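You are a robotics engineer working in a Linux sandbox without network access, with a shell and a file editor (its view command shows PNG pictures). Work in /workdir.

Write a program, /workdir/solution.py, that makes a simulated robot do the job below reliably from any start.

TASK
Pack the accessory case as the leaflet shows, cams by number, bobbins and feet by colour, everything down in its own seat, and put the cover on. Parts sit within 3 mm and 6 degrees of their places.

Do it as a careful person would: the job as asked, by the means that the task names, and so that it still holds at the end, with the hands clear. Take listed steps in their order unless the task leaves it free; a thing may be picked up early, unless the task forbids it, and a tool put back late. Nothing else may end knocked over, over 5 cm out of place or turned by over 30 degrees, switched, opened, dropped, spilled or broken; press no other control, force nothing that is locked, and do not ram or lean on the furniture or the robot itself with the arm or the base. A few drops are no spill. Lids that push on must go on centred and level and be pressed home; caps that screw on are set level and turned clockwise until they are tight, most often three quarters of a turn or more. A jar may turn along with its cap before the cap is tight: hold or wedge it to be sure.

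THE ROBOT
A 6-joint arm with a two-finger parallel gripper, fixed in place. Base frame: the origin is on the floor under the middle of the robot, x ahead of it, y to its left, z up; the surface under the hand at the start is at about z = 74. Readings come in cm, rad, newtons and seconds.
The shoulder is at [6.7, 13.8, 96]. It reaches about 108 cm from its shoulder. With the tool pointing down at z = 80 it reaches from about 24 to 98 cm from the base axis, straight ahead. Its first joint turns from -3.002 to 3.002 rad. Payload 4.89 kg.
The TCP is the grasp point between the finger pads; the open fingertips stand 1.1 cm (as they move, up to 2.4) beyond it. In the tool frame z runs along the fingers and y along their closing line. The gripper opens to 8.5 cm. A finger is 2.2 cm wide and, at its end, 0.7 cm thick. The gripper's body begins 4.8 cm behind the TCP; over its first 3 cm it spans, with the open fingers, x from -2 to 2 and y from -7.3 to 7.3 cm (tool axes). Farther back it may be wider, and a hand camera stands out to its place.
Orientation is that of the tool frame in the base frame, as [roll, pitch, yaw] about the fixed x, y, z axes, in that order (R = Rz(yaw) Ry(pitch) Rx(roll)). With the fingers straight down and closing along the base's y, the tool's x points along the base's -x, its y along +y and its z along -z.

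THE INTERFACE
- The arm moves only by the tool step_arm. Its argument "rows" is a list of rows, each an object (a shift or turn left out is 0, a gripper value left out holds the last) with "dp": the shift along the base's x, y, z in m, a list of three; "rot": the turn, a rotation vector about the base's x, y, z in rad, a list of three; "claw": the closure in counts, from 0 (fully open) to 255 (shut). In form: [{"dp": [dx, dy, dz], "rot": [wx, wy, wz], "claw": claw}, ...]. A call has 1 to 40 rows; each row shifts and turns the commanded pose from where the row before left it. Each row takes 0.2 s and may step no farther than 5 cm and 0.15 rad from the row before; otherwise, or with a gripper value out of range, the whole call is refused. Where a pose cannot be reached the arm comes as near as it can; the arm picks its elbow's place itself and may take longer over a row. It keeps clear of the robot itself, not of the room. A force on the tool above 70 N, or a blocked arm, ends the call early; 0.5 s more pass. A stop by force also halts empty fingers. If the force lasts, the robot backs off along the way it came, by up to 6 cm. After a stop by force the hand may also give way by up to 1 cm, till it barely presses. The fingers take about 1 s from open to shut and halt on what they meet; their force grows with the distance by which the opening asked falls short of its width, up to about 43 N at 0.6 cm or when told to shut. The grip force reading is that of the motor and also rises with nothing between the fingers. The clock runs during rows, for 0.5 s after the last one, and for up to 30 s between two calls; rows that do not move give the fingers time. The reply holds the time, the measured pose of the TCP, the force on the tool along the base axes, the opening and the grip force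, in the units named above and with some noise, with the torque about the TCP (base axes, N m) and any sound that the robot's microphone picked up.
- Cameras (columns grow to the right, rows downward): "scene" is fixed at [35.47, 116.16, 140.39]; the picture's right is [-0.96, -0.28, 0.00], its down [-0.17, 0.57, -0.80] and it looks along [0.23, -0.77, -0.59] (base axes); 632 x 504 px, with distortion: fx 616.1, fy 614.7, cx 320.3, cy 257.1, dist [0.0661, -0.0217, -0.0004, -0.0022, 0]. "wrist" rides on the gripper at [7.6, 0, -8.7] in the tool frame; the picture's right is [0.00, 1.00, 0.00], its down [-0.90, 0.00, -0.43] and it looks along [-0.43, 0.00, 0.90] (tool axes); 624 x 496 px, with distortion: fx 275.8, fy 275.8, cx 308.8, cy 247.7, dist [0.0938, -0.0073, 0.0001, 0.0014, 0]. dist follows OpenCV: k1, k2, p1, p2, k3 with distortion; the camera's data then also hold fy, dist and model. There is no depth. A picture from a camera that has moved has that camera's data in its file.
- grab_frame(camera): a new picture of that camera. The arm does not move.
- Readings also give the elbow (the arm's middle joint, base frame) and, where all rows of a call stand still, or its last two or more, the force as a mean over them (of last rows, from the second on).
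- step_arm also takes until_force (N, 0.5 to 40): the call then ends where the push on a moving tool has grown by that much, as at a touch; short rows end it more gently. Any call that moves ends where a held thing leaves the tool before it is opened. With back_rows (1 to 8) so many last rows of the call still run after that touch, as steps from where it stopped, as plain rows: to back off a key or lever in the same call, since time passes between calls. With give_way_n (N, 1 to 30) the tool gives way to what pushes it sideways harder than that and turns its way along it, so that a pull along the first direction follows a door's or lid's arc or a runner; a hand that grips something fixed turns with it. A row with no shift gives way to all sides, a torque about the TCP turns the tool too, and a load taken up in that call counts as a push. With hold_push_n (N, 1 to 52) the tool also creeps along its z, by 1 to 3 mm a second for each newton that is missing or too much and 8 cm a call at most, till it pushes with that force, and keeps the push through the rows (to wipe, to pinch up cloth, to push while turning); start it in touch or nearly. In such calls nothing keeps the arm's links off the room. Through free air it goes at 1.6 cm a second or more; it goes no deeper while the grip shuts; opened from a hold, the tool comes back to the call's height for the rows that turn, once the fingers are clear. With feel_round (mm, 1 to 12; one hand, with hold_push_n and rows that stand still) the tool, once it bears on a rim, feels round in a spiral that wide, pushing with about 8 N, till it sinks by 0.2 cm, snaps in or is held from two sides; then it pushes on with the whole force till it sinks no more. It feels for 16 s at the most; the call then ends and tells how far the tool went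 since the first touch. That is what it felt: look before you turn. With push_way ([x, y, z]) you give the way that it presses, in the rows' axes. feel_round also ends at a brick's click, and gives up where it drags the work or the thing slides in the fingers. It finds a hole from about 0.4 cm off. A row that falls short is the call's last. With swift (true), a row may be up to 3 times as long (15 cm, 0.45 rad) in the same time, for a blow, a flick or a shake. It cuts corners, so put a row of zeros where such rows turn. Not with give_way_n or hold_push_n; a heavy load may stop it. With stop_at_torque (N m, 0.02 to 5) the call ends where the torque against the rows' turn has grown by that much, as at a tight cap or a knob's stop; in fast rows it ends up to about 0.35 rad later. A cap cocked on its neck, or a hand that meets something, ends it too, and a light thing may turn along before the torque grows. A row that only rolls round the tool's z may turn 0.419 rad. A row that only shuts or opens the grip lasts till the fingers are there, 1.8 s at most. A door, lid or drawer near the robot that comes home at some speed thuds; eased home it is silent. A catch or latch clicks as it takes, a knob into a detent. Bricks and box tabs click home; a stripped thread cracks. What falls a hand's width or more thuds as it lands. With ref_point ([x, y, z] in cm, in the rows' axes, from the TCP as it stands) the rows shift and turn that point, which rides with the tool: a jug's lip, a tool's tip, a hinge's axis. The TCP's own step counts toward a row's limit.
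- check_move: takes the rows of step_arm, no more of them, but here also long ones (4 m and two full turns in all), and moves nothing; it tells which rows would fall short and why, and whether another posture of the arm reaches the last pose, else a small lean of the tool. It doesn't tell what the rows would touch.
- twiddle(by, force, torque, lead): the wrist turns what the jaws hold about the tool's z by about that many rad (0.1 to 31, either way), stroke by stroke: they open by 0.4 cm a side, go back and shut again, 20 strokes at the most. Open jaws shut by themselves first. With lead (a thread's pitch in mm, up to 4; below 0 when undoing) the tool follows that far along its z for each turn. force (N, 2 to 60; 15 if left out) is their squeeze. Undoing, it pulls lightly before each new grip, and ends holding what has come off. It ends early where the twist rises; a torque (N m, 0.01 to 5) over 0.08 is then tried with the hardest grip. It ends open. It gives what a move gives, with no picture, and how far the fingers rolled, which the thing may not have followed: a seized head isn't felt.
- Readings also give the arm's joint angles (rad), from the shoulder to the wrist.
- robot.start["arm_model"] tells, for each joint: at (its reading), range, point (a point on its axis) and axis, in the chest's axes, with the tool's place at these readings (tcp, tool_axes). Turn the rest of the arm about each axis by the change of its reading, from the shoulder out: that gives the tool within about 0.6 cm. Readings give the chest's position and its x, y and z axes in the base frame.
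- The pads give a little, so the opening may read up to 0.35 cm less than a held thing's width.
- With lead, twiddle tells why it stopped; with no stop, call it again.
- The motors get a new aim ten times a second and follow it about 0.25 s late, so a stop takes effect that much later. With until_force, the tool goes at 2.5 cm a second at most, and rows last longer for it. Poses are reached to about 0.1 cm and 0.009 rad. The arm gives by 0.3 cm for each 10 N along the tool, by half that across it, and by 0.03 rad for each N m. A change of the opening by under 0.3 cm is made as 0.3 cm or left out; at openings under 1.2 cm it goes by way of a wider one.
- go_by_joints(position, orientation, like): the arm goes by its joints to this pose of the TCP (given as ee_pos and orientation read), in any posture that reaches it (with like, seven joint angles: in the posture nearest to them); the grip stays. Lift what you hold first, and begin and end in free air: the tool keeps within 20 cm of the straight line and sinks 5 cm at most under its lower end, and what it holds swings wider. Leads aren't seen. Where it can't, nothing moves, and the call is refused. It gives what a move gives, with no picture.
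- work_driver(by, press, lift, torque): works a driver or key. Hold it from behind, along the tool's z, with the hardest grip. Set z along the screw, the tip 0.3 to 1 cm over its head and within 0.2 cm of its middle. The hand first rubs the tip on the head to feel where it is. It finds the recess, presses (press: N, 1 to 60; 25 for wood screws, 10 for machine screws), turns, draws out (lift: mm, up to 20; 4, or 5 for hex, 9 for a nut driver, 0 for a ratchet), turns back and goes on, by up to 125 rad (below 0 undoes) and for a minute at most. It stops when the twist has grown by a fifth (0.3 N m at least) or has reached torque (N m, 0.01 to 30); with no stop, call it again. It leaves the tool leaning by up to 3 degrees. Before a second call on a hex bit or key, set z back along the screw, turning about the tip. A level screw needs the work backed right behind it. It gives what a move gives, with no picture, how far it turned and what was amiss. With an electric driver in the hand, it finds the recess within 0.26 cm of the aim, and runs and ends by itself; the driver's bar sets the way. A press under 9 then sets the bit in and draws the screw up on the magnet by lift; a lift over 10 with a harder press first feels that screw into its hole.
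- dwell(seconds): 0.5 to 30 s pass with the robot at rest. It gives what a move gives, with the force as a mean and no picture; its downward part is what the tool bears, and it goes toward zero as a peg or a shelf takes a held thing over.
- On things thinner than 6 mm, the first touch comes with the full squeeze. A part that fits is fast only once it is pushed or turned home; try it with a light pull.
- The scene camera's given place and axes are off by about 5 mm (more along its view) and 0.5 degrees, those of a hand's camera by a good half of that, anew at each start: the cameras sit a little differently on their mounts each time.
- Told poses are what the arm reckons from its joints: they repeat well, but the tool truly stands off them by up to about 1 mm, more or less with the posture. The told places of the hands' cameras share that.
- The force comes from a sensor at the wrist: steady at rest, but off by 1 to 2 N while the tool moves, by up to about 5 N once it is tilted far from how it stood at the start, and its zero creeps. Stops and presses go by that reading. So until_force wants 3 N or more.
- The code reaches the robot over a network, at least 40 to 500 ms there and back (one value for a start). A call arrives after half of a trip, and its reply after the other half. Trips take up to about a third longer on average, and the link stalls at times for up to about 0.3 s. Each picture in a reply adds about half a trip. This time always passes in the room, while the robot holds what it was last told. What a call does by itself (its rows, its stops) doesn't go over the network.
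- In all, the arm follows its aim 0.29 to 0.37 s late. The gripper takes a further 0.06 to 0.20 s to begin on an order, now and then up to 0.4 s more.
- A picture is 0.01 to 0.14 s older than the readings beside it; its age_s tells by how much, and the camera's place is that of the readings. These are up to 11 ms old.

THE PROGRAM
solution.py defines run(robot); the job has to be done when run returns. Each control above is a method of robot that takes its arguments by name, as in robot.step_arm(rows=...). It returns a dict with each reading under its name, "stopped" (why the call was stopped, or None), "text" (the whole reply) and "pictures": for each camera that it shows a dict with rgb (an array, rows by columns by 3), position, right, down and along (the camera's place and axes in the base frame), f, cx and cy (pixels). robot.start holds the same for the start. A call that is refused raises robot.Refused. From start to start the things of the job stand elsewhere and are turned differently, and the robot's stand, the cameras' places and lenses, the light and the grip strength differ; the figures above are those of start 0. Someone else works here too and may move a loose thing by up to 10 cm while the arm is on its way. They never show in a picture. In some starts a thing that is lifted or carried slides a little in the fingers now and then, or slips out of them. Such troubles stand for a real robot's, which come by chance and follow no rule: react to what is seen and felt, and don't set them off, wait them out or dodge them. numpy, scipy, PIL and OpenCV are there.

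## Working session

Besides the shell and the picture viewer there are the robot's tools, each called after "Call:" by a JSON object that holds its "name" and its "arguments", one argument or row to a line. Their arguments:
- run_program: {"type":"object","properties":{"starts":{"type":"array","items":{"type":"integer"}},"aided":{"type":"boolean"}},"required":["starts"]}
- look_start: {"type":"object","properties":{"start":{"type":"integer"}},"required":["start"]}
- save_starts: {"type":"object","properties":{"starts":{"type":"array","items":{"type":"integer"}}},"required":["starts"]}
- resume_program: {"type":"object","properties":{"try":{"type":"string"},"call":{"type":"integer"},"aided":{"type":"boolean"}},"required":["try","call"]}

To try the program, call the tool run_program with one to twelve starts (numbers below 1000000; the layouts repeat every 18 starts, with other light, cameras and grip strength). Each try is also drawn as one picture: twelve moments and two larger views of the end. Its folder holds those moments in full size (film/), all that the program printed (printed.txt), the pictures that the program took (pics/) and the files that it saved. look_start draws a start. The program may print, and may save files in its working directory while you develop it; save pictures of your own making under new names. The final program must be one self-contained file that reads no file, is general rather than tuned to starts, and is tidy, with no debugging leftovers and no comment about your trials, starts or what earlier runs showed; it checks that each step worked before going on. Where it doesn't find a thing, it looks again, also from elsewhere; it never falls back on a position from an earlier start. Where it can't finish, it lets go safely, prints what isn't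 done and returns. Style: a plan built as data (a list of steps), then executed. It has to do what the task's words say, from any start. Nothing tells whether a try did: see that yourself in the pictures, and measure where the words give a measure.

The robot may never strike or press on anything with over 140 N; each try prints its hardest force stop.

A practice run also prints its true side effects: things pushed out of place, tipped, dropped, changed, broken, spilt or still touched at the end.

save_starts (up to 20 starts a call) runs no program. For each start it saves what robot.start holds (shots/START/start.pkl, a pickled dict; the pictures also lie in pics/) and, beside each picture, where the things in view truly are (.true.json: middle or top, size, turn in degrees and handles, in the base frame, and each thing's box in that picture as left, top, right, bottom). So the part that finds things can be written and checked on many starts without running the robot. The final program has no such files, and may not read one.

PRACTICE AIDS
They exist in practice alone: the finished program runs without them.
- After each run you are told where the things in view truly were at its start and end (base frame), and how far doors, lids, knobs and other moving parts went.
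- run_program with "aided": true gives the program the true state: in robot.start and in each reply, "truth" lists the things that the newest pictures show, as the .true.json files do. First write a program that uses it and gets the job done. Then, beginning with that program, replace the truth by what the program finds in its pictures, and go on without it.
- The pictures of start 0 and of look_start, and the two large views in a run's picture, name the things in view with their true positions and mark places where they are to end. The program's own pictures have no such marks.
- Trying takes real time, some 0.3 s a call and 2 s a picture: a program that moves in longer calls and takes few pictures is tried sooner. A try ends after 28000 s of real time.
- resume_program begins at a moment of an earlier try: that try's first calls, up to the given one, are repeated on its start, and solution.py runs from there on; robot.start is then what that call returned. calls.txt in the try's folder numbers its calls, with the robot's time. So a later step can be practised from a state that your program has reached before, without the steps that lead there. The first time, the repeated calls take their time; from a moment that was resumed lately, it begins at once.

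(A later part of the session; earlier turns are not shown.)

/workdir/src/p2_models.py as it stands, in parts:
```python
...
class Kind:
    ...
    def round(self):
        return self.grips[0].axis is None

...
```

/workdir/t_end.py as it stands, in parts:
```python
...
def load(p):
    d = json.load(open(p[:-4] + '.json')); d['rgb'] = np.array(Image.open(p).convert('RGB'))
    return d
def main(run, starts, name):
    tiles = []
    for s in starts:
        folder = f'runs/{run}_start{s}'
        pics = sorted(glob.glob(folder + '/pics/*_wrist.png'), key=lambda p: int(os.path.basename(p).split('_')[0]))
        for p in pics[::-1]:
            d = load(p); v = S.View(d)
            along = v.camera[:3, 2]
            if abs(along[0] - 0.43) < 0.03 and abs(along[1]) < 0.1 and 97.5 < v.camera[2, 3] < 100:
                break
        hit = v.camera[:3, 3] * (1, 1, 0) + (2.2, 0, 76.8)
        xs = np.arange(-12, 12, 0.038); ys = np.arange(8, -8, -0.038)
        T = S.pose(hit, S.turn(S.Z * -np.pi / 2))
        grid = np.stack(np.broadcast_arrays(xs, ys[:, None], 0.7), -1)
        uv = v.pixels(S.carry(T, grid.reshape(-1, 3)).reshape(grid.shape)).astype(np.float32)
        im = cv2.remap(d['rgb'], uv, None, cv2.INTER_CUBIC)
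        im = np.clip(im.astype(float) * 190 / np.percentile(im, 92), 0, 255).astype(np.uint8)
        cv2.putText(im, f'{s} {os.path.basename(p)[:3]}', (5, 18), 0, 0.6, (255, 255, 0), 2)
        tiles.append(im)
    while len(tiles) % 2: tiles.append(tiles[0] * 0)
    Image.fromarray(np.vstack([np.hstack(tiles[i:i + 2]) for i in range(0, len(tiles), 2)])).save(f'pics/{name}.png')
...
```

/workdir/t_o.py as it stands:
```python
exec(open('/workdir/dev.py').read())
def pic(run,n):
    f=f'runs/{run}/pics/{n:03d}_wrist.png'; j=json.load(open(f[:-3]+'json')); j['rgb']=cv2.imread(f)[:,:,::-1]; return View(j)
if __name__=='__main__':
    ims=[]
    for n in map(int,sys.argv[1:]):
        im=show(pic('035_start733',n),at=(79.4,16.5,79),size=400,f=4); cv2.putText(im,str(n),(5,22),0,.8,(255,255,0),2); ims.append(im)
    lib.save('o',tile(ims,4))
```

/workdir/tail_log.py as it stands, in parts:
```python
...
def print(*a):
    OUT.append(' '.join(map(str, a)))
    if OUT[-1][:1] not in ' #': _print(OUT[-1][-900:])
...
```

```bash
cd /workdir && export OMP_NUM_THREADS=1 OPENBLAS_NUM_THREADS=1; cat t_p.py t_end.py; ls runs/042_start909/pics | grep wrist.png | tr '\n' ' ' | sed 's/_wrist.png//g'
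```

```text
exec(open('/workdir/t_o.py').read().split("if __name__")[0])
run=sys.argv[1]; ims=[]
for n in map(int,sys.argv[2:]):
    v=pic(run,n); im=np.ascontiguousarray(np.clip(v.rgb*170/np.percentile(v.rgb,90),0,255).astype(np.uint8)); cv2.putText(im,str(n),(5,22),0,.8,(255,255,0),2); ims.append(im); print(n,v.camera[:3,3],v.camera[:3,2])
lib.save('o',tile(ims,3))
"""Rectified top view of the packed tray, from the last check picture before the cover."""
import sys, glob, json, re, os
import numpy as np, cv2
from PIL import Image
import solution as S
def load(p):
    d = json.load(open(p[:-4] + '.json')); d['rgb'] = np.array(Image.open(p).convert('RGB'))
    return d
def main(run, starts, name):
    tiles = []
    for s in starts:
        folder = f'runs/{run}_start{s}'
        pics = sorted(glob.glob(folder + '/pics/*_wrist.png'), key=lambda p: int(os.path.basename(p).split('_')[0]))
        for p in pics[::-1]:
            d = load(p); v = S.View(d)
            along = v.camera[:3, 2]
            if abs(along[0] - 0.43) < 0.03 and abs(along[1]) < 0.1 and 97.5 < v.camera[2, 3] < 100:
                break
        hit = v.camera[:3, 3] * (1, 1, 0) + (2.2, 0, 76.8)
        xs = np.arange(-12, 12, 0.038); ys = np.arange(8, -8, -0.038)
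        T = S.pose(hit, S.turn(S.Z * -np.pi / 2))
        grid = np.stack(np.broadcast_arrays(xs, ys[:, None], 0.7), -1)
        uv = v.pixels(S.carry(T, grid.reshape(-1, 3)).reshape(grid.shape)).astype(np.float32)
        im = cv2.remap(d['rgb'], uv, None, cv2.INTER_CUBIC)
        im = np.clip(im.astype(float) * 190 / np.percentile(im, 92), 0, 255).astype(np.uint8)
        cv2.putText(im, f'{s} {os.path.basename(p)[:3]}', (5, 18), 0, 0.6, (255, 255, 0), 2)
        tiles.append(im)
    while len(tiles) % 2: tiles.append(tiles[0] * 0)
    Image.fromarray(np.vstack([np.hstack(tiles[i:i + 2]) for i in range(0, len(tiles), 2)])).save(f'pics/{name}.png')
main(sys.argv[1], sys.argv[3:], sys.argv[2])
444 446 449 451 453 455 457 459 461 463 465 468 470 472 475 479 481 483 485 487 489 491 493 495 498 500 502 504 506 508 510 512 514 517 519 523 525 527 529 531 533 535 537 540 542 544 546 548 550 552 556 558 562 566 570 579 581 584 589 593 603 606 608 610 614 618 621 634 636 
```

View /workdir/runs/042_start909/film.png

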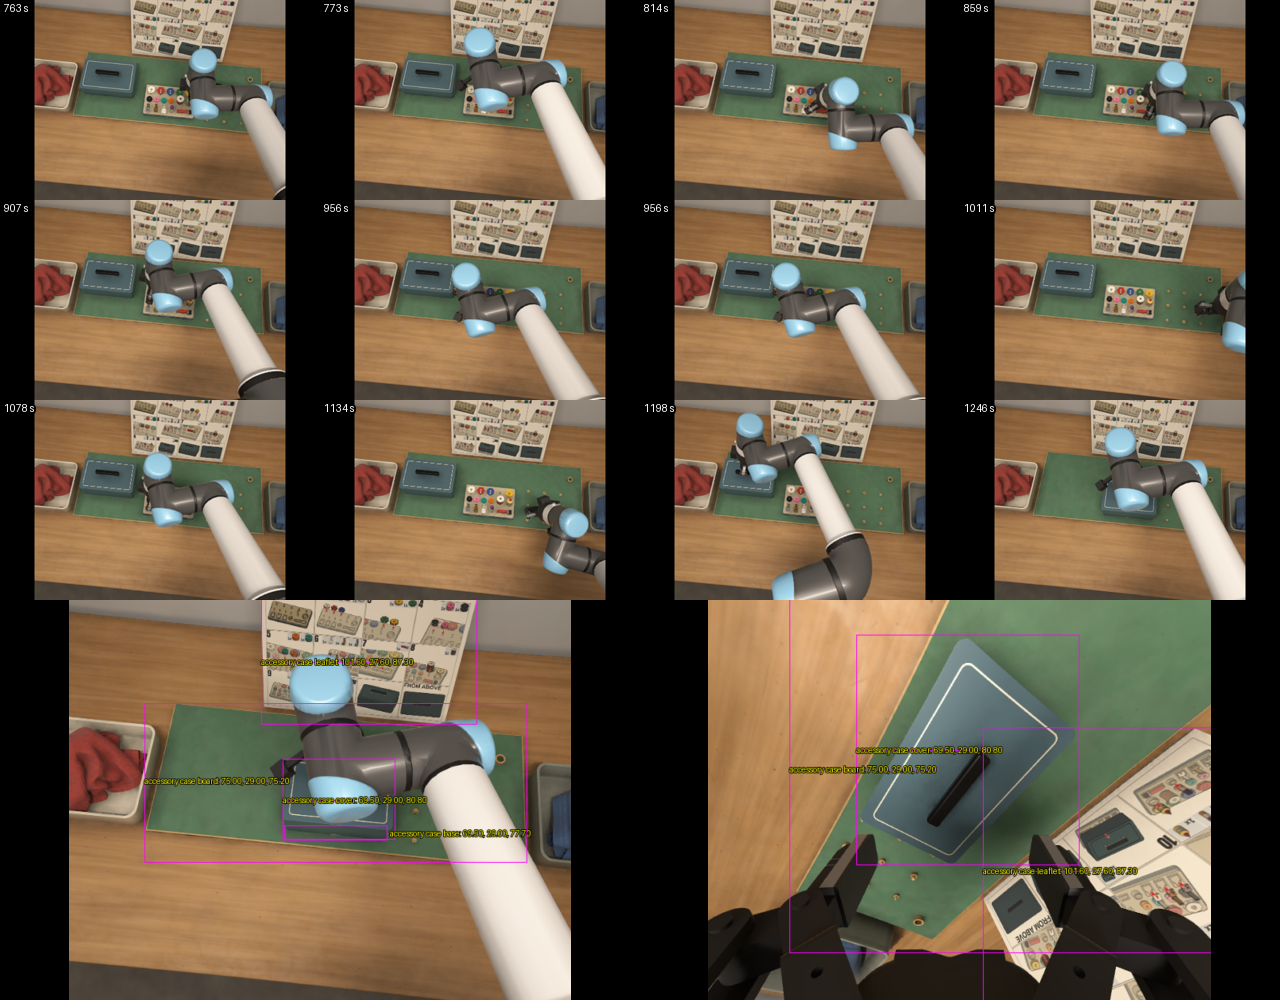

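```bash
cd /workdir && export OMP_NUM_THREADS=1 OPENBLAS_NUM_THREADS=1 && python t_p.py 042_start909 558 570 579 584 603 610 && ./mk tail_z.py && awk 'length>120' solution.py; md5sum solution.py
```

```text
558 [55.22 41.25 96.89] [ 0.47 -0.19 -0.86]
570 [77.97 21.17 90.12] [-0.43  0.4  -0.81]
579 [60.23 16.86 95.95] [ 0.37 -0.34 -0.86]
584 [56.69  6.09 87.83] [ 0.74  0.36 -0.57]
603 [83.74 30.67 87.96] [-0.72 -0.41 -0.56]
610 [67.38 28.97 98.51] [ 0.43  0.   -0.9 ]
fd9147876fe1cb3188a789f8f79553e4  solution.py
```

View /workdir/pics/o.png

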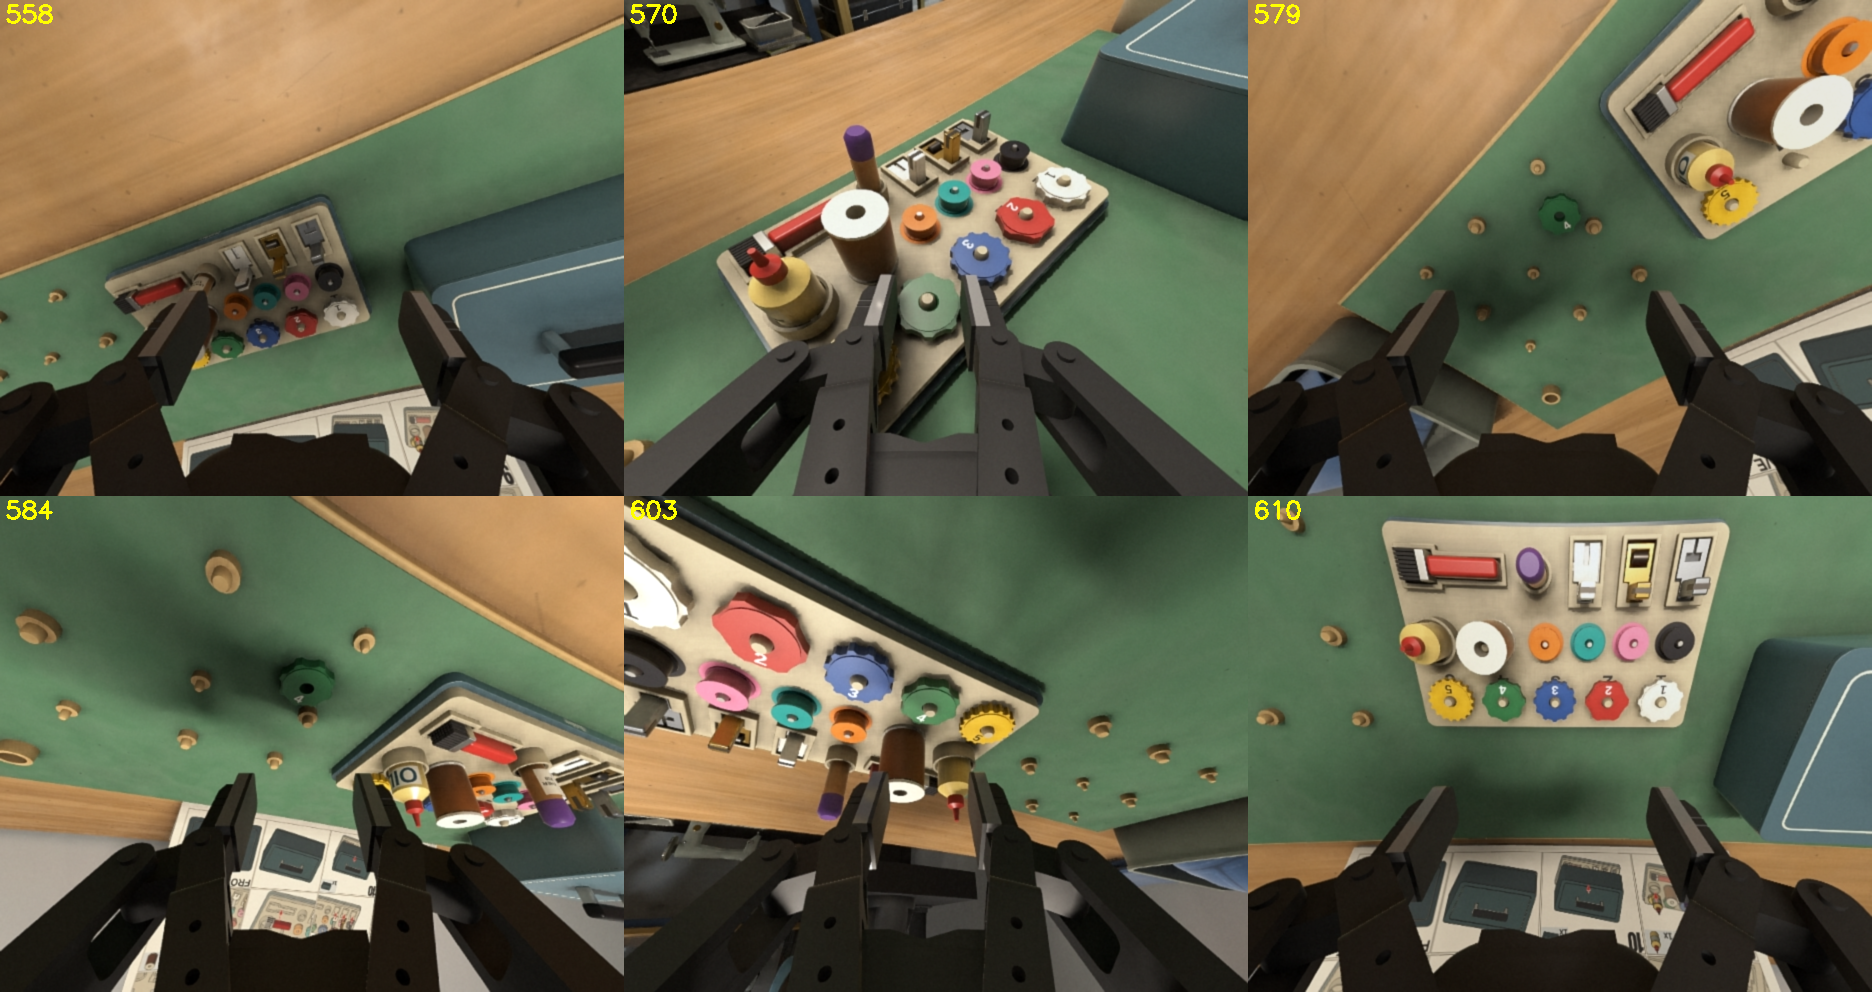

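```bash
cd /workdir && cp solution.py final_candidate_5.py && rm -rf src_bak_0510 && cp -r src src_bak_0510
```

```text
(no output)
```

Call:
{"name": "run_program", "arguments": {
  "starts": [912,913,914,915,916,917,918,919,920,921,922,923]
}}

```text
start 912: the program ran to its end; ended at 806 s after 373 calls; force stops 0; side effects: none; picture: runs/043_start912/film.png
truly, at the start (base frame, cm): stitch cam middle [86.0, 0.5, 76.2], turned -90.0 degrees; stitch cam middle [79.5, 7.5, 76.2], turned -90.0 degrees; stitch cam middle [79.5, -6.5, 76.2], turned -90.0 degrees; stitch cam middle [73.0, 0.5, 76.2], turned -90.0 degrees; stitch cam middle [86.0, 7.5, 76.2], turned -90.0 degrees; wound bobbin middle [73.0, -6.5, 76.2], turned -90.0 degrees; wound bobbin middle [73.0, 7.5, 76.2], turned -90.0 degrees; wound bobbin middle [86.0, -6.5, 76.2], turned -90.0 degrees; wound bobbin middle [79.5, 0.5, 76.2], turned -90.0 degrees; zigzag foot middle [76.3, 45.4, 76.4], turned 59.0 degrees; roller foot middle [73.1, 54.3, 76.4], turned -54.0 degrees; glide foot middle [66.6, 31.9, 75.2], turned -121.0 degrees; waxed thread reel middle [95.5, 20.1, 77.3], turned -136.0 degrees; oiler middle [99.1, -1.6, 77.8], turned 107.0 degrees; needle tube middle [79.3, -11.5, 77.7], turned 94.0 degrees; race brush middle [71.3, 60.2, 75.9], turned -155.0 degrees
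truly, at the end (base frame, cm): accessory case cover middle [79.5, 24.0, 80.8], turned -90.0 degrees; accessory case base middle [79.5, 24.0, 77.7], turned -90.0 degrees
The case is packed and its cover is on.

start 913: the program ran to its end; ended at 907 s after 391 calls; force stops 0; side effects: none; picture: runs/043_start913/film.png
truly, at the start (base frame, cm): stitch cam middle [86.0, 0.5, 76.2], turned -90.0 degrees; stitch cam middle [79.5, 7.5, 76.2], turned -90.0 degrees; stitch cam middle [79.5, -6.5, 76.2], turned -90.0 degrees; stitch cam middle [73.0, 0.5, 76.2], turned -90.0 degrees; stitch cam middle [86.0, 7.5, 76.2], turned -90.0 degrees; wound bobbin middle [73.0, -6.5, 76.2], turned -90.0 degrees; wound bobbin middle [73.0, 7.5, 76.2], turned -90.0 degrees; wound bobbin middle [86.0, -6.5, 76.2], turned -90.0 degrees; wound bobbin middle [79.5, 0.5, 76.2], turned -90.0 degrees; zigzag foot middle [76.5, 40.8, 76.4], turned 94.0 degrees; roller foot middle [73.4, 52.4, 76.4], turned -90.0 degrees; glide foot middle [64.6, 40.7, 75.2], turned 137.0 degrees; waxed thread reel middle [96.9, 36.7, 77.3], turned -54.0 degrees; oiler middle [90.8, -1.1, 77.8], turned -178.0 degrees; needle tube middle [96.4, -1.1, 77.7], turned -90.0 degrees; race brush middle [73.7, 60.6, 75.9], turned 13.0 degrees
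truly, at the end (base frame, cm): accessory case cover middle [79.5, 24.1, 80.8], turned -90.0 degrees; blue shorts middle [79.6, -29.5, 77.1], its own corners (two of the hem, then the upper outer ends) [[78.4, -35.2, 74.5], [78.8, -24.2, 74.5], [81.6, -25.5, 77.3], [83.7, -25.6, 74.5]], the middle of its top edge [77.6, -20.3, 77.8], 25% lying open; accessory case base middle [79.5, 24.0, 77.7], turned -90.0 degrees; grey mending basket middle [81.0, -29.4, 77.0], turned -90.0 degrees
The case is packed and its cover is on.

start 914: the program ran to its end; ended at 751 s after 384 calls; force stops 0; side effects: none; picture: runs/043_start914/film.png
truly, at the start (base frame, cm): stitch cam middle [81.0, 0.5, 76.2], turned -90.0 degrees; stitch cam middle [74.5, 7.5, 76.2], turned -90.0 degrees; stitch cam middle [74.5, -6.5, 76.2], turned -90.0 degrees; stitch cam middle [68.0, 0.5, 76.2], turned -90.0 degrees; stitch cam middle [81.0, 7.5, 76.2], turned -90.0 degrees; wound bobbin middle [68.0, -6.5, 76.2], turned -90.0 degrees; wound bobbin middle [68.0, 7.5, 76.2], turned -90.0 degrees; wound bobbin middle [81.0, -6.5, 76.2], turned -90.0 degrees; wound bobbin middle [74.5, 0.5, 76.2], turned -90.0 degrees; zigzag foot middle [67.2, 42.9, 76.4], turned -105.0 degrees; roller foot middle [68.2, 47.5, 76.4], turned -138.0 degrees; glide foot middle [66.8, 61.6, 76.4], turned 91.0 degrees; waxed thread reel middle [87.7, 17.4, 77.3], turned -49.0 degrees; oiler middle [88.5, -3.5, 77.8], turned -90.0 degrees; needle tube middle [90.9, 0.2, 77.7], turned 139.0 degrees; race brush middle [69.5, 58.5, 75.9], turned 0.0 degrees
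truly, at the end (base frame, cm): accessory case cover middle [74.5, 24.0, 80.8], turned -90.0 degrees; folded blue shorts middle [52.0, -47.2, 76.3], turned -90.0 degrees; blue shorts middle [74.6, -29.5, 77.1], its own corners (two of the hem, then the upper outer ends) [[73.4, -35.2, 74.5], [73.8, -24.2, 74.5], [76.6, -25.5, 77.3], [78.7, -25.6, 74.5]], the middle of its top edge [72.6, -20.3, 77.8], 25% lying open; folded blue shorts middle [50.6, -48.0, 74.7], turned -91.0 degrees; grey mending basket middle [76.0, -29.4, 77.0], turned -90.0 degrees
The case is packed and its cover is on.

start 915: the program ran to its end; ended at 1347 s after 631 calls; force stops 0; side effects: none; picture: runs/043_start915/film.png
truly, at the start (base frame, cm): stitch cam middle [81.0, 5.5, 76.2], turned -90.0 degrees; stitch cam middle [74.5, 12.5, 76.2], turned -90.0 degrees; stitch cam middle [74.5, -1.5, 76.2], turned -90.0 degrees; stitch cam middle [68.0, 5.5, 76.2], turned -90.0 degrees; stitch cam middle [81.0, 12.5, 76.2], turned -90.0 degrees; wound bobbin middle [68.0, -1.5, 76.2], turned -90.0 degrees; wound bobbin middle [68.0, 12.5, 76.2], turned -90.0 degrees; wound bobbin middle [81.0, -1.5, 76.2], turned -90.0 degrees; wound bobbin middle [74.5, 5.5, 76.2], turned -90.0 degrees; zigzag foot middle [60.9, 40.1, 75.2], turned -141.0 degrees; roller foot middle [70.4, 50.1, 76.4], turned 90.0 degrees; glide foot middle [60.5, 30.4, 75.2], turned -7.0 degrees; waxed thread reel middle [90.9, 16.2, 77.3], turned -179.0 degrees; oiler middle [92.4, 3.9, 77.8], turned -70.0 degrees; needle tube middle [86.4, -2.5, 77.7], turned 31.0 degrees; race brush middle [65.4, 56.3, 75.9], turned 7.0 degrees
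truly, at the end (base frame, cm): stitch cam middle [81.2, 6.0, 76.4], turned -71.0 degrees; stitch cam middle [78.7, 33.1, 77.2], turned -90.0 degrees; stitch cam middle [78.7, 29.0, 77.2], turned -89.0 degrees; stitch cam middle [78.8, 24.9, 77.2], turned -90.0 degrees; stitch cam middle [78.7, 20.8, 77.2], turned -90.0 degrees; wound bobbin middle [74.4, 37.6, 77.3], turned -120.0 degrees; wound bobbin middle [74.4, 34.5, 77.3], turned -15.0 degrees; wound bobbin middle [74.4, 31.4, 77.3], turned -90.0 degrees; wound bobbin middle [74.4, 28.2, 77.3], turned -90.0 degrees; zigzag foot middle [70.2, 37.6, 78.0], turned -90.0 degrees; roller foot middle [70.2, 34.3, 78.0], turned -90.0 degrees; glide foot middle [70.2, 31.0, 78.0], turned -90.0 degrees; waxed thread reel middle [74.4, 24.7, 78.9], turned -178.0 degrees; oiler middle [74.4, 20.5, 79.4], turned -70.0 degrees; needle tube middle [70.3, 27.8, 79.3], turned 31.0 degrees; race brush middle [70.2, 22.4, 77.5], turned -90.0 degrees
Could not pack the cam 1: it would not go to its seat
Could not check the parts: not in its seat: cam 1
Not done: cam 1, cover

start 916: the program ran to its end; ended at 774 s after 381 calls; force stops 0; side effects: none; picture: runs/043_start916/film.png
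truly, at the start (base frame, cm): stitch cam middle [71.0, -4.5, 76.2], turned -90.0 degrees; stitch cam middle [64.5, 2.5, 76.2], turned -90.0 degrees; stitch cam middle [64.5, -11.5, 76.2], turned -90.0 degrees; stitch cam middle [58.0, -4.5, 76.2], turned -90.0 degrees; stitch cam middle [71.0, 2.5, 76.2], turned -90.0 degrees; wound bobbin middle [58.0, -11.5, 76.2], turned -90.0 degrees; wound bobbin middle [58.0, 2.5, 76.2], turned -90.0 degrees; wound bobbin middle [71.0, -11.5, 76.2], turned -90.0 degrees; wound bobbin middle [64.5, -4.5, 76.2], turned -90.0 degrees; zigzag foot middle [51.6, 33.5, 75.2], turned -17.0 degrees; roller foot middle [60.2, 56.7, 76.4], turned -73.0 degrees; glide foot middle [49.8, 8.5, 75.2], turned -81.0 degrees; waxed thread reel middle [77.4, 3.0, 77.3], turned 83.0 degrees; oiler middle [72.6, -16.3, 77.8], turned 138.0 degrees; needle tube middle [64.5, -16.6, 77.7], turned -162.0 degrees; race brush middle [56.7, 49.9, 75.9], turned -121.0 degrees
truly, at the end (base frame, cm): accessory case cover middle [64.6, 19.1, 80.8], turned -90.0 degrees; accessory case base middle [64.5, 19.0, 77.7], turned -90.0 degrees; accessory case board middle [70.0, 19.0, 75.2], turned -90.0 degrees
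The case is packed and its cover is on.

start 917: the program ran to its end; ended at 938 s after 400 calls; force stops 0; side effects: none; picture: runs/043_start917/film.png
truly, at the start (base frame, cm): stitch cam middle [71.0, 0.5, 76.2], turned -90.0 degrees; stitch cam middle [64.5, 7.5, 76.2], turned -90.0 degrees; stitch cam middle [64.5, -6.5, 76.2], turned -90.0 degrees; stitch cam middle [58.0, 0.5, 76.2], turned -90.0 degrees; stitch cam middle [71.0, 7.5, 76.2], turned -90.0 degrees; wound bobbin middle [58.0, -6.5, 76.2], turned -90.0 degrees; wound bobbin middle [58.0, 7.5, 76.2], turned -90.0 degrees; wound bobbin middle [71.0, -6.5, 76.2], turned -90.0 degrees; wound bobbin middle [64.5, 0.5, 76.2], turned -90.0 degrees; zigzag foot middle [50.3, 39.3, 75.2], turned 83.0 degrees; roller foot middle [52.6, 21.5, 74.6], turned -13.0 degrees; glide foot middle [50.5, 25.6, 75.2], turned -119.0 degrees; waxed thread reel middle [81.2, 7.4, 77.3], turned -132.0 degrees; oiler middle [74.4, -12.3, 77.8], turned -100.0 degrees; needle tube middle [83.3, -17.0, 76.5], turned 29.0 degrees; race brush middle [59.9, 56.3, 75.9], turned 111.0 degrees
truly, at the end (base frame, cm): accessory case cover middle [64.5, 24.0, 80.8], turned -90.0 degrees
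The case is packed and its cover is on.

start 918: the program ran to its end; ended at 741 s after 395 calls; force stops 0; side effects: none; picture: runs/043_start918/film.png
truly, at the start (base frame, cm): stitch cam middle [71.0, 15.5, 76.2], turned -90.0 degrees; stitch cam middle [64.5, 22.5, 76.2], turned -90.0 degrees; stitch cam middle [64.5, 8.5, 76.2], turned -90.0 degrees; stitch cam middle [58.0, 15.5, 76.2], turned -90.0 degrees; stitch cam middle [71.0, 22.5, 76.2], turned -90.0 degrees; wound bobbin middle [58.0, 8.5, 76.2], turned -90.0 degrees; wound bobbin middle [58.0, 22.5, 76.2], turned -90.0 degrees; wound bobbin middle [71.0, 8.5, 76.2], turned -90.0 degrees; wound bobbin middle [64.5, 15.5, 76.2], turned -90.0 degrees; zigzag foot middle [53.1, 52.1, 75.2], turned 3.0 degrees; roller foot middle [61.0, 59.5, 76.4], turned 90.0 degrees; glide foot middle [50.4, 26.9, 75.2], turned 120.0 degrees; waxed thread reel middle [78.3, 36.9, 77.3], turned 149.0 degrees; oiler middle [82.1, 12.0, 77.8], turned 130.0 degrees; needle tube middle [83.7, 2.8, 77.7], turned 132.0 degrees; race brush middle [59.5, 73.5, 75.9], turned 0.0 degrees
truly, at the end (base frame, cm): accessory case cover middle [64.4, 39.0, 80.8], turned -90.0 degrees; accessory case base middle [64.5, 39.0, 77.7], turned -90.0 degrees; blue shorts middle [64.6, -14.5, 77.1], its own corners (two of the hem, then the upper outer ends) [[63.4, -20.2, 74.5], [63.8, -9.2, 74.5], [66.6, -10.5, 77.3], [68.7, -10.6, 74.5]], the middle of its top edge [62.6, -5.3, 77.8], 25% lying open
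The case is packed and its cover is on.

start 919: the program ran to its end; ended at 1072 s after 453 calls; force stops 0; side effects: none; picture: runs/043_start919/film.png
truly, at the start (base frame, cm): stitch cam middle [81.0, -4.5, 76.2], turned -90.0 degrees; stitch cam middle [74.5, 2.5, 76.2], turned -90.0 degrees; stitch cam middle [74.5, -11.5, 76.2], turned -90.0 degrees; stitch cam middle [68.0, -4.5, 76.2], turned -90.0 degrees; stitch cam middle [81.0, 2.5, 76.2], turned -90.0 degrees; wound bobbin middle [68.0, -11.5, 76.2], turned -90.0 degrees; wound bobbin middle [68.0, 2.5, 76.2], turned -90.0 degrees; wound bobbin middle [81.0, -11.5, 76.2], turned -90.0 degrees; wound bobbin middle [74.5, -4.5, 76.2], turned -90.0 degrees; zigzag foot middle [61.8, 25.8, 74.6], turned 122.0 degrees; roller foot middle [66.4, 46.9, 76.4], turned 87.0 degrees; glide foot middle [61.6, 31.0, 75.2], turned -48.0 degrees; waxed thread reel middle [92.4, -0.4, 77.3], turned 41.0 degrees; oiler middle [86.3, -4.7, 77.8], turned 150.0 degrees; needle tube middle [95.4, -13.9, 77.7], turned -11.0 degrees; race brush middle [70.7, 44.2, 75.9], turned -93.0 degrees
truly, at the end (base frame, cm): accessory case cover middle [74.5, 19.0, 80.8], turned -90.0 degrees; blue shorts middle [74.6, -34.5, 77.1], its own corners (two of the hem, then the upper outer ends) [[73.4, -40.2, 74.5], [73.8, -29.2, 74.5], [76.6, -30.5, 77.3], [78.7, -30.6, 74.5]], the middle of its top edge [72.6, -25.3, 77.8], 25% lying open; grey mending basket middle [76.0, -34.4, 77.0], turned -90.0 degrees; folded blue shorts middle [52.0, -52.2, 76.3], turned -90.0 degrees
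grey foot: stopped in row 6: the held thing left the tool; the commanded pose is now the measured one
cover: stopped in row 5: the held thing left the tool; the commanded pose is now the measured one
The case is packed and its cover is on.

start 920: the program ran to its end; ended at 717 s after 363 calls; force stops 0; side effects: none; picture: runs/043_start920/film.png
truly, at the start (base frame, cm): stitch cam middle [66.0, 5.5, 76.2], turned -90.0 degrees; stitch cam middle [59.5, 12.5, 76.2], turned -90.0 degrees; stitch cam middle [59.5, -1.5, 76.2], turned -90.0 degrees; stitch cam middle [53.0, 5.5, 76.2], turned -90.0 degrees; stitch cam middle [66.0, 12.5, 76.2], turned -90.0 degrees; wound bobbin middle [53.0, -1.5, 76.2], turned -90.0 degrees; wound bobbin middle [53.0, 12.5, 76.2], turned -90.0 degrees; wound bobbin middle [66.0, -1.5, 76.2], turned -90.0 degrees; wound bobbin middle [59.5, 5.5, 76.2], turned -90.0 degrees; zigzag foot middle [44.6, 37.7, 75.2], turned 8.0 degrees; roller foot middle [47.9, 25.6, 75.2], turned -137.0 degrees; glide foot middle [51.9, 65.6, 76.4], turned -143.0 degrees; waxed thread reel middle [75.4, 25.3, 77.3], turned 39.0 degrees; oiler middle [76.8, 0.0, 77.8], turned -12.0 degrees; needle tube middle [79.0, -7.2, 77.7], turned 131.0 degrees; race brush middle [44.9, 41.8, 74.7], turned 174.0 degrees
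truly, at the end (base frame, cm): accessory case cover middle [59.5, 29.0, 80.8], turned -90.0 degrees; blue shorts middle [59.6, -24.5, 77.1], its own corners (two of the hem, then the upper outer ends) [[58.4, -30.2, 74.5], [58.8, -19.2, 74.5], [61.6, -20.5, 77.3], [63.7, -20.6, 74.5]], the middle of its top edge [57.6, -15.3, 77.8], 25% lying open; grey mending basket middle [61.0, -24.4, 77.0], turned -90.0 degrees
The case is packed and its cover is on.

start 921: the program ran to its end; ended at 997 s after 502 calls; force stops 0; side effects: none; picture: runs/043_start921/film.png
truly, at the start (base frame, cm): stitch cam middle [81.0, 10.5, 76.2], turned -90.0 degrees; stitch cam middle [74.5, 17.5, 76.2], turned -90.0 degrees; stitch cam middle [74.5, 3.5, 76.2], turned -90.0 degrees; stitch cam middle [68.0, 10.5, 76.2], turned -90.0 degrees; stitch cam middle [81.0, 17.5, 76.2], turned -90.0 degrees; wound bobbin middle [68.0, 3.5, 76.2], turned -90.0 degrees; wound bobbin middle [68.0, 17.5, 76.2], turned -90.0 degrees; wound bobbin middle [81.0, 3.5, 76.2], turned -90.0 degrees; wound bobbin middle [74.5, 10.5, 76.2], turned -90.0 degrees; zigzag foot middle [71.4, 53.9, 76.4], turned -36.0 degrees; roller foot middle [69.1, 48.2, 76.4], turned -7.0 degrees; glide foot middle [61.9, 45.0, 75.2], turned 58.0 degrees; waxed thread reel middle [87.9, 29.3, 77.3], turned 8.0 degrees; oiler middle [94.1, 5.6, 77.8], turned 77.0 degrees; needle tube middle [78.5, -0.4, 77.7], turned -61.0 degrees; race brush middle [67.7, 70.6, 75.9], turned 56.0 degrees
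truly, at the end (base frame, cm): accessory case cover middle [74.5, 34.0, 80.8], turned -90.0 degrees; accessory case base middle [74.5, 34.0, 77.7], turned -90.0 degrees
cam 1: the fingers did not keep it
cam 5: the fingers did not get it
white foot: it has slipped in the fingers
brush: it does not go into its seat
The case is packed and its cover is on.

start 922: the program ran to its end; ended at 1164 s after 517 calls; force stops 0; side effects: none; picture: runs/043_start922/film.png
truly, at the start (base frame, cm): stitch cam middle [71.0, 10.5, 76.2], turned -90.0 degrees; stitch cam middle [64.5, 17.5, 76.2], turned -90.0 degrees; stitch cam middle [64.5, 3.5, 76.2], turned -90.0 degrees; stitch cam middle [58.0, 10.5, 76.2], turned -90.0 degrees; stitch cam middle [71.0, 17.5, 76.2], turned -90.0 degrees; wound bobbin middle [58.0, 3.5, 76.2], turned -90.0 degrees; wound bobbin middle [58.0, 17.5, 76.2], turned -90.0 degrees; wound bobbin middle [71.0, 3.5, 76.2], turned -90.0 degrees; wound bobbin middle [64.5, 10.5, 76.2], turned -90.0 degrees; zigzag foot middle [61.5, 63.5, 76.4], turned 134.0 degrees; roller foot middle [54.7, 40.7, 76.4], turned 29.0 degrees; glide foot middle [51.9, 29.9, 75.2], turned 110.0 degrees; waxed thread reel middle [75.8, 39.1, 77.3], turned 40.0 degrees; oiler middle [88.4, 9.5, 75.2], turned -88.0 degrees; needle tube middle [69.0, -3.7, 77.7], turned 101.0 degrees; race brush middle [56.9, 68.3, 75.9], turned 171.0 degrees
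truly, at the end (base frame, cm): accessory case cover middle [64.5, 34.1, 80.8], turned -90.0 degrees; blue shorts middle [64.6, -19.5, 77.1], its own corners (two of the hem, then the upper outer ends) [[63.4, -25.2, 74.5], [63.8, -14.2, 74.5], [66.6, -15.5, 77.3], [68.7, -15.6, 74.5]], the middle of its top edge [62.6, -10.3, 77.8], 25% lying open; grey mending basket middle [66.0, -19.4, 77.0], turned -90.0 degrees; folded blue shorts middle [42.0, -37.2, 76.3], turned -90.0 degrees; folded blue shorts middle [40.6, -38.0, 74.7], turned -91.0 degrees
cam 4: stopped in row 13: the held thing left the tool; the commanded pose is now the measured one
oiler: stopped in row 10: the held thing left the tool; the commanded pose is now the measured one
oiler: stopped in row 5: the held thing left the tool; the commanded pose is now the measured one
The case is packed and its cover is on.

start 923: the program ran to its end; ended at 890 s after 421 calls; force stops 0; side effects: none; picture: runs/043_start923/film.png
truly, at the start (base frame, cm): stitch cam middle [71.0, 15.5, 76.2], turned -90.0 degrees; stitch cam middle [64.5, 22.5, 76.2], turned -90.0 degrees; stitch cam middle [64.5, 8.5, 76.2], turned -90.0 degrees; stitch cam middle [58.0, 15.5, 76.2], turned -90.0 degrees; stitch cam middle [71.0, 22.5, 76.2], turned -90.0 degrees; wound bobbin middle [58.0, 8.5, 76.2], turned -90.0 degrees; wound bobbin middle [58.0, 22.5, 76.2], turned -90.0 degrees; wound bobbin middle [71.0, 8.5, 76.2], turned -90.0 degrees; wound bobbin middle [64.5, 15.5, 76.2], turned -90.0 degrees; zigzag foot middle [51.6, 53.9, 75.2], turned -70.0 degrees; roller foot middle [56.2, 69.4, 76.4], turned 89.0 degrees; glide foot middle [50.1, 34.6, 75.2], turned 41.0 degrees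; waxed thread reel middle [78.7, 25.6, 77.3], turned 113.0 degrees; oiler middle [82.3, 7.1, 77.8], turned 159.0 degrees; needle tube middle [83.0, 12.5, 77.7], turned -154.0 degrees; race brush middle [57.5, 59.2, 75.9], turned 24.0 degrees
truly, at the end (base frame, cm): accessory case cover middle [64.6, 39.3, 80.8], turned -90.0 degrees; accessory case base middle [64.5, 39.2, 77.7], turned -90.0 degrees; accessory case board middle [70.0, 39.0, 75.2], turned -90.0 degrees
cam 1: stopped in row 16: the held thing left the tool; the commanded pose is now the measured one
The case is packed and its cover is on.
```

```bash
cd /workdir && export OMP_NUM_THREADS=1 OPENBLAS_NUM_THREADS=1; N=$(ls runs/043_start915/pics | grep wrist.png | sed 's/_wrist.png//g' | tr '\n' ' '); echo $N; python - <<'EOF'
import json,glob,os
for f in sorted(glob.glob('/workdir/runs/043_start915/pics/*_wrist.json'))[:60]:
    j=json.load(open(f)); print(os.path.basename(f)[:3],[round(x,1) for x in j['position']],[round(x,2) for x in j['along']])
EOF
```

```text
000 002 005 007 010 012 015 018 020 023 025 028 032 038 050 053 057 062 073 075 079 084 095 097 101 105 116 119 122 127 137 140 143 147 158 160 163 168 178 181 184 189 199 201 204 211 221 223 226 230 242 245 248 252 262 264 267 274 283 286 289 293 303 305 308 312 322 324 327 331 341 343 346 350 354 365 368 372 376 388 391 395 398 409 412 416 419 430 433 437 440 453 457 461 464 475 478 483 486 494 497 501 504 516 519 525 528 536 540 544 547 557 560 564 567 574 582 585 589 592 600 604 608 611 621 624 628 631 640 643 647 650 660 663 665 667 669 672 674 676 678 680 684 686
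000 [46.0, 32.3, 113.9] [0.43, -0.0, -0.9]
002 [57.8, 1.4, 105.8] [0.43, 0.0, -0.9]
005 [58.1, 29.5, 105.7] [0.43, -0.0, -0.9]
007 [58.4, 57.5, 105.8] [0.43, -0.0, -0.9]
010 [66.0, 59.3, 97.6] [0.73, -0.01, -0.68]
012 [79.2, 29.2, 105.9] [0.43, -0.0, -0.9]
015 [78.8, -0.8, 105.9] [0.43, -0.0, -0.9]
018 [74.5, 36.5, 99.7] [0.04, -0.43, -0.9]
020 [64.1, 40.2, 95.1] [0.47, -0.47, -0.75]
023 [71.4, 29.4, 100.5] [0.43, -0.01, -0.9]
025 [63.5, 19.1, 95.1] [0.5, 0.43, -0.75]
028 [74.6, 22.2, 99.7] [0.03, 0.43, -0.9]
032 [80.7, 10.7, 94.5] [0.05, -0.57, -0.82]
038 [80.6, 10.6, 88.9] [0.05, -0.57, -0.82]
050 [78.3, 28.8, 96.0] [0.4, -0.31, -0.86]
053 [82.5, 12.3, 96.2] [0.21, 0.46, -0.87]
057 [86.3, 9.9, 88.2] [0.05, 0.82, -0.56]
062 [86.3, 10.0, 82.5] [0.06, 0.82, -0.56]
073 [73.5, 14.1, 95.7] [0.34, -0.36, -0.87]
075 [74.8, -3.1, 95.6] [0.28, 0.42, -0.86]
079 [81.6, 3.0, 94.9] [-0.01, 0.1, -0.99]
084 [81.5, 3.1, 89.3] [-0.01, 0.1, -0.99]
095 [73.5, 14.1, 95.1] [0.34, -0.37, -0.87]
097 [74.8, -3.0, 95.1] [0.28, 0.41, -0.87]
101 [80.1, 3.0, 95.3] [0.07, 0.07, -0.99]
105 [80.0, 3.0, 89.4] [0.07, 0.07, -0.99]
116 [73.5, 14.0, 94.9] [0.34, -0.37, -0.86]
119 [74.9, -3.2, 94.9] [0.28, 0.41, -0.87]
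122 [84.8, 2.0, 94.0] [-0.19, 0.18, -0.97]
127 [84.7, 1.9, 88.2] [-0.18, 0.18, -0.97]
137 [73.4, 14.2, 95.0] [0.34, -0.37, -0.86]
140 [75.0, -3.0, 95.0] [0.28, 0.41, -0.87]
143 [83.6, 1.2, 94.1] [-0.11, 0.23, -0.97]
147 [83.5, 1.2, 88.4] [-0.11, 0.24, -0.97]
158 [73.6, 14.1, 94.8] [0.35, -0.37, -0.86]
160 [75.0, -3.0, 94.8] [0.28, 0.41, -0.87]
163 [80.6, 3.2, 95.0] [0.05, 0.07, -1.0]
168 [80.6, 3.2, 89.2] [0.05, 0.07, -1.0]
178 [73.5, 14.1, 94.9] [0.34, -0.37, -0.86]
181 [74.8, -3.1, 95.0] [0.28, 0.42, -0.86]
184 [80.1, 3.2, 95.1] [0.06, 0.06, -1.0]
189 [80.1, 3.2, 89.4] [0.06, 0.06, -1.0]
199 [73.7, 14.2, 94.8] [0.34, -0.37, -0.87]
201 [75.1, -3.0, 94.8] [0.28, 0.42, -0.86]
204 [84.0, 1.2, 93.6] [-0.14, 0.24, -0.96]
211 [83.8, 1.0, 88.1] [-0.15, 0.25, -0.96]
221 [73.7, 14.1, 94.8] [0.33, -0.37, -0.87]
223 [75.0, -3.0, 94.9] [0.28, 0.41, -0.87]
226 [84.1, 1.8, 94.1] [-0.12, 0.17, -0.98]
230 [83.7, 1.8, 88.4] [-0.12, 0.18, -0.98]
242 [73.6, 14.2, 94.9] [0.34, -0.37, -0.86]
245 [75.0, -3.1, 94.9] [0.28, 0.41, -0.87]
248 [82.5, 3.1, 95.0] [-0.08, 0.06, -1.0]
252 [82.5, 3.2, 89.3] [-0.08, 0.06, -1.0]
262 [73.6, 14.1, 95.1] [0.34, -0.37, -0.87]
264 [75.0, -3.0, 95.1] [0.28, 0.41, -0.87]
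267 [83.7, 1.6, 94.4] [-0.11, 0.2, -0.97]
274 [83.4, 1.4, 88.4] [-0.1, 0.21, -0.97]
283 [73.5, 14.0, 94.8] [0.34, -0.37, -0.86]
286 [74.9, -3.1, 94.8] [0.29, 0.42, -0.86]
```

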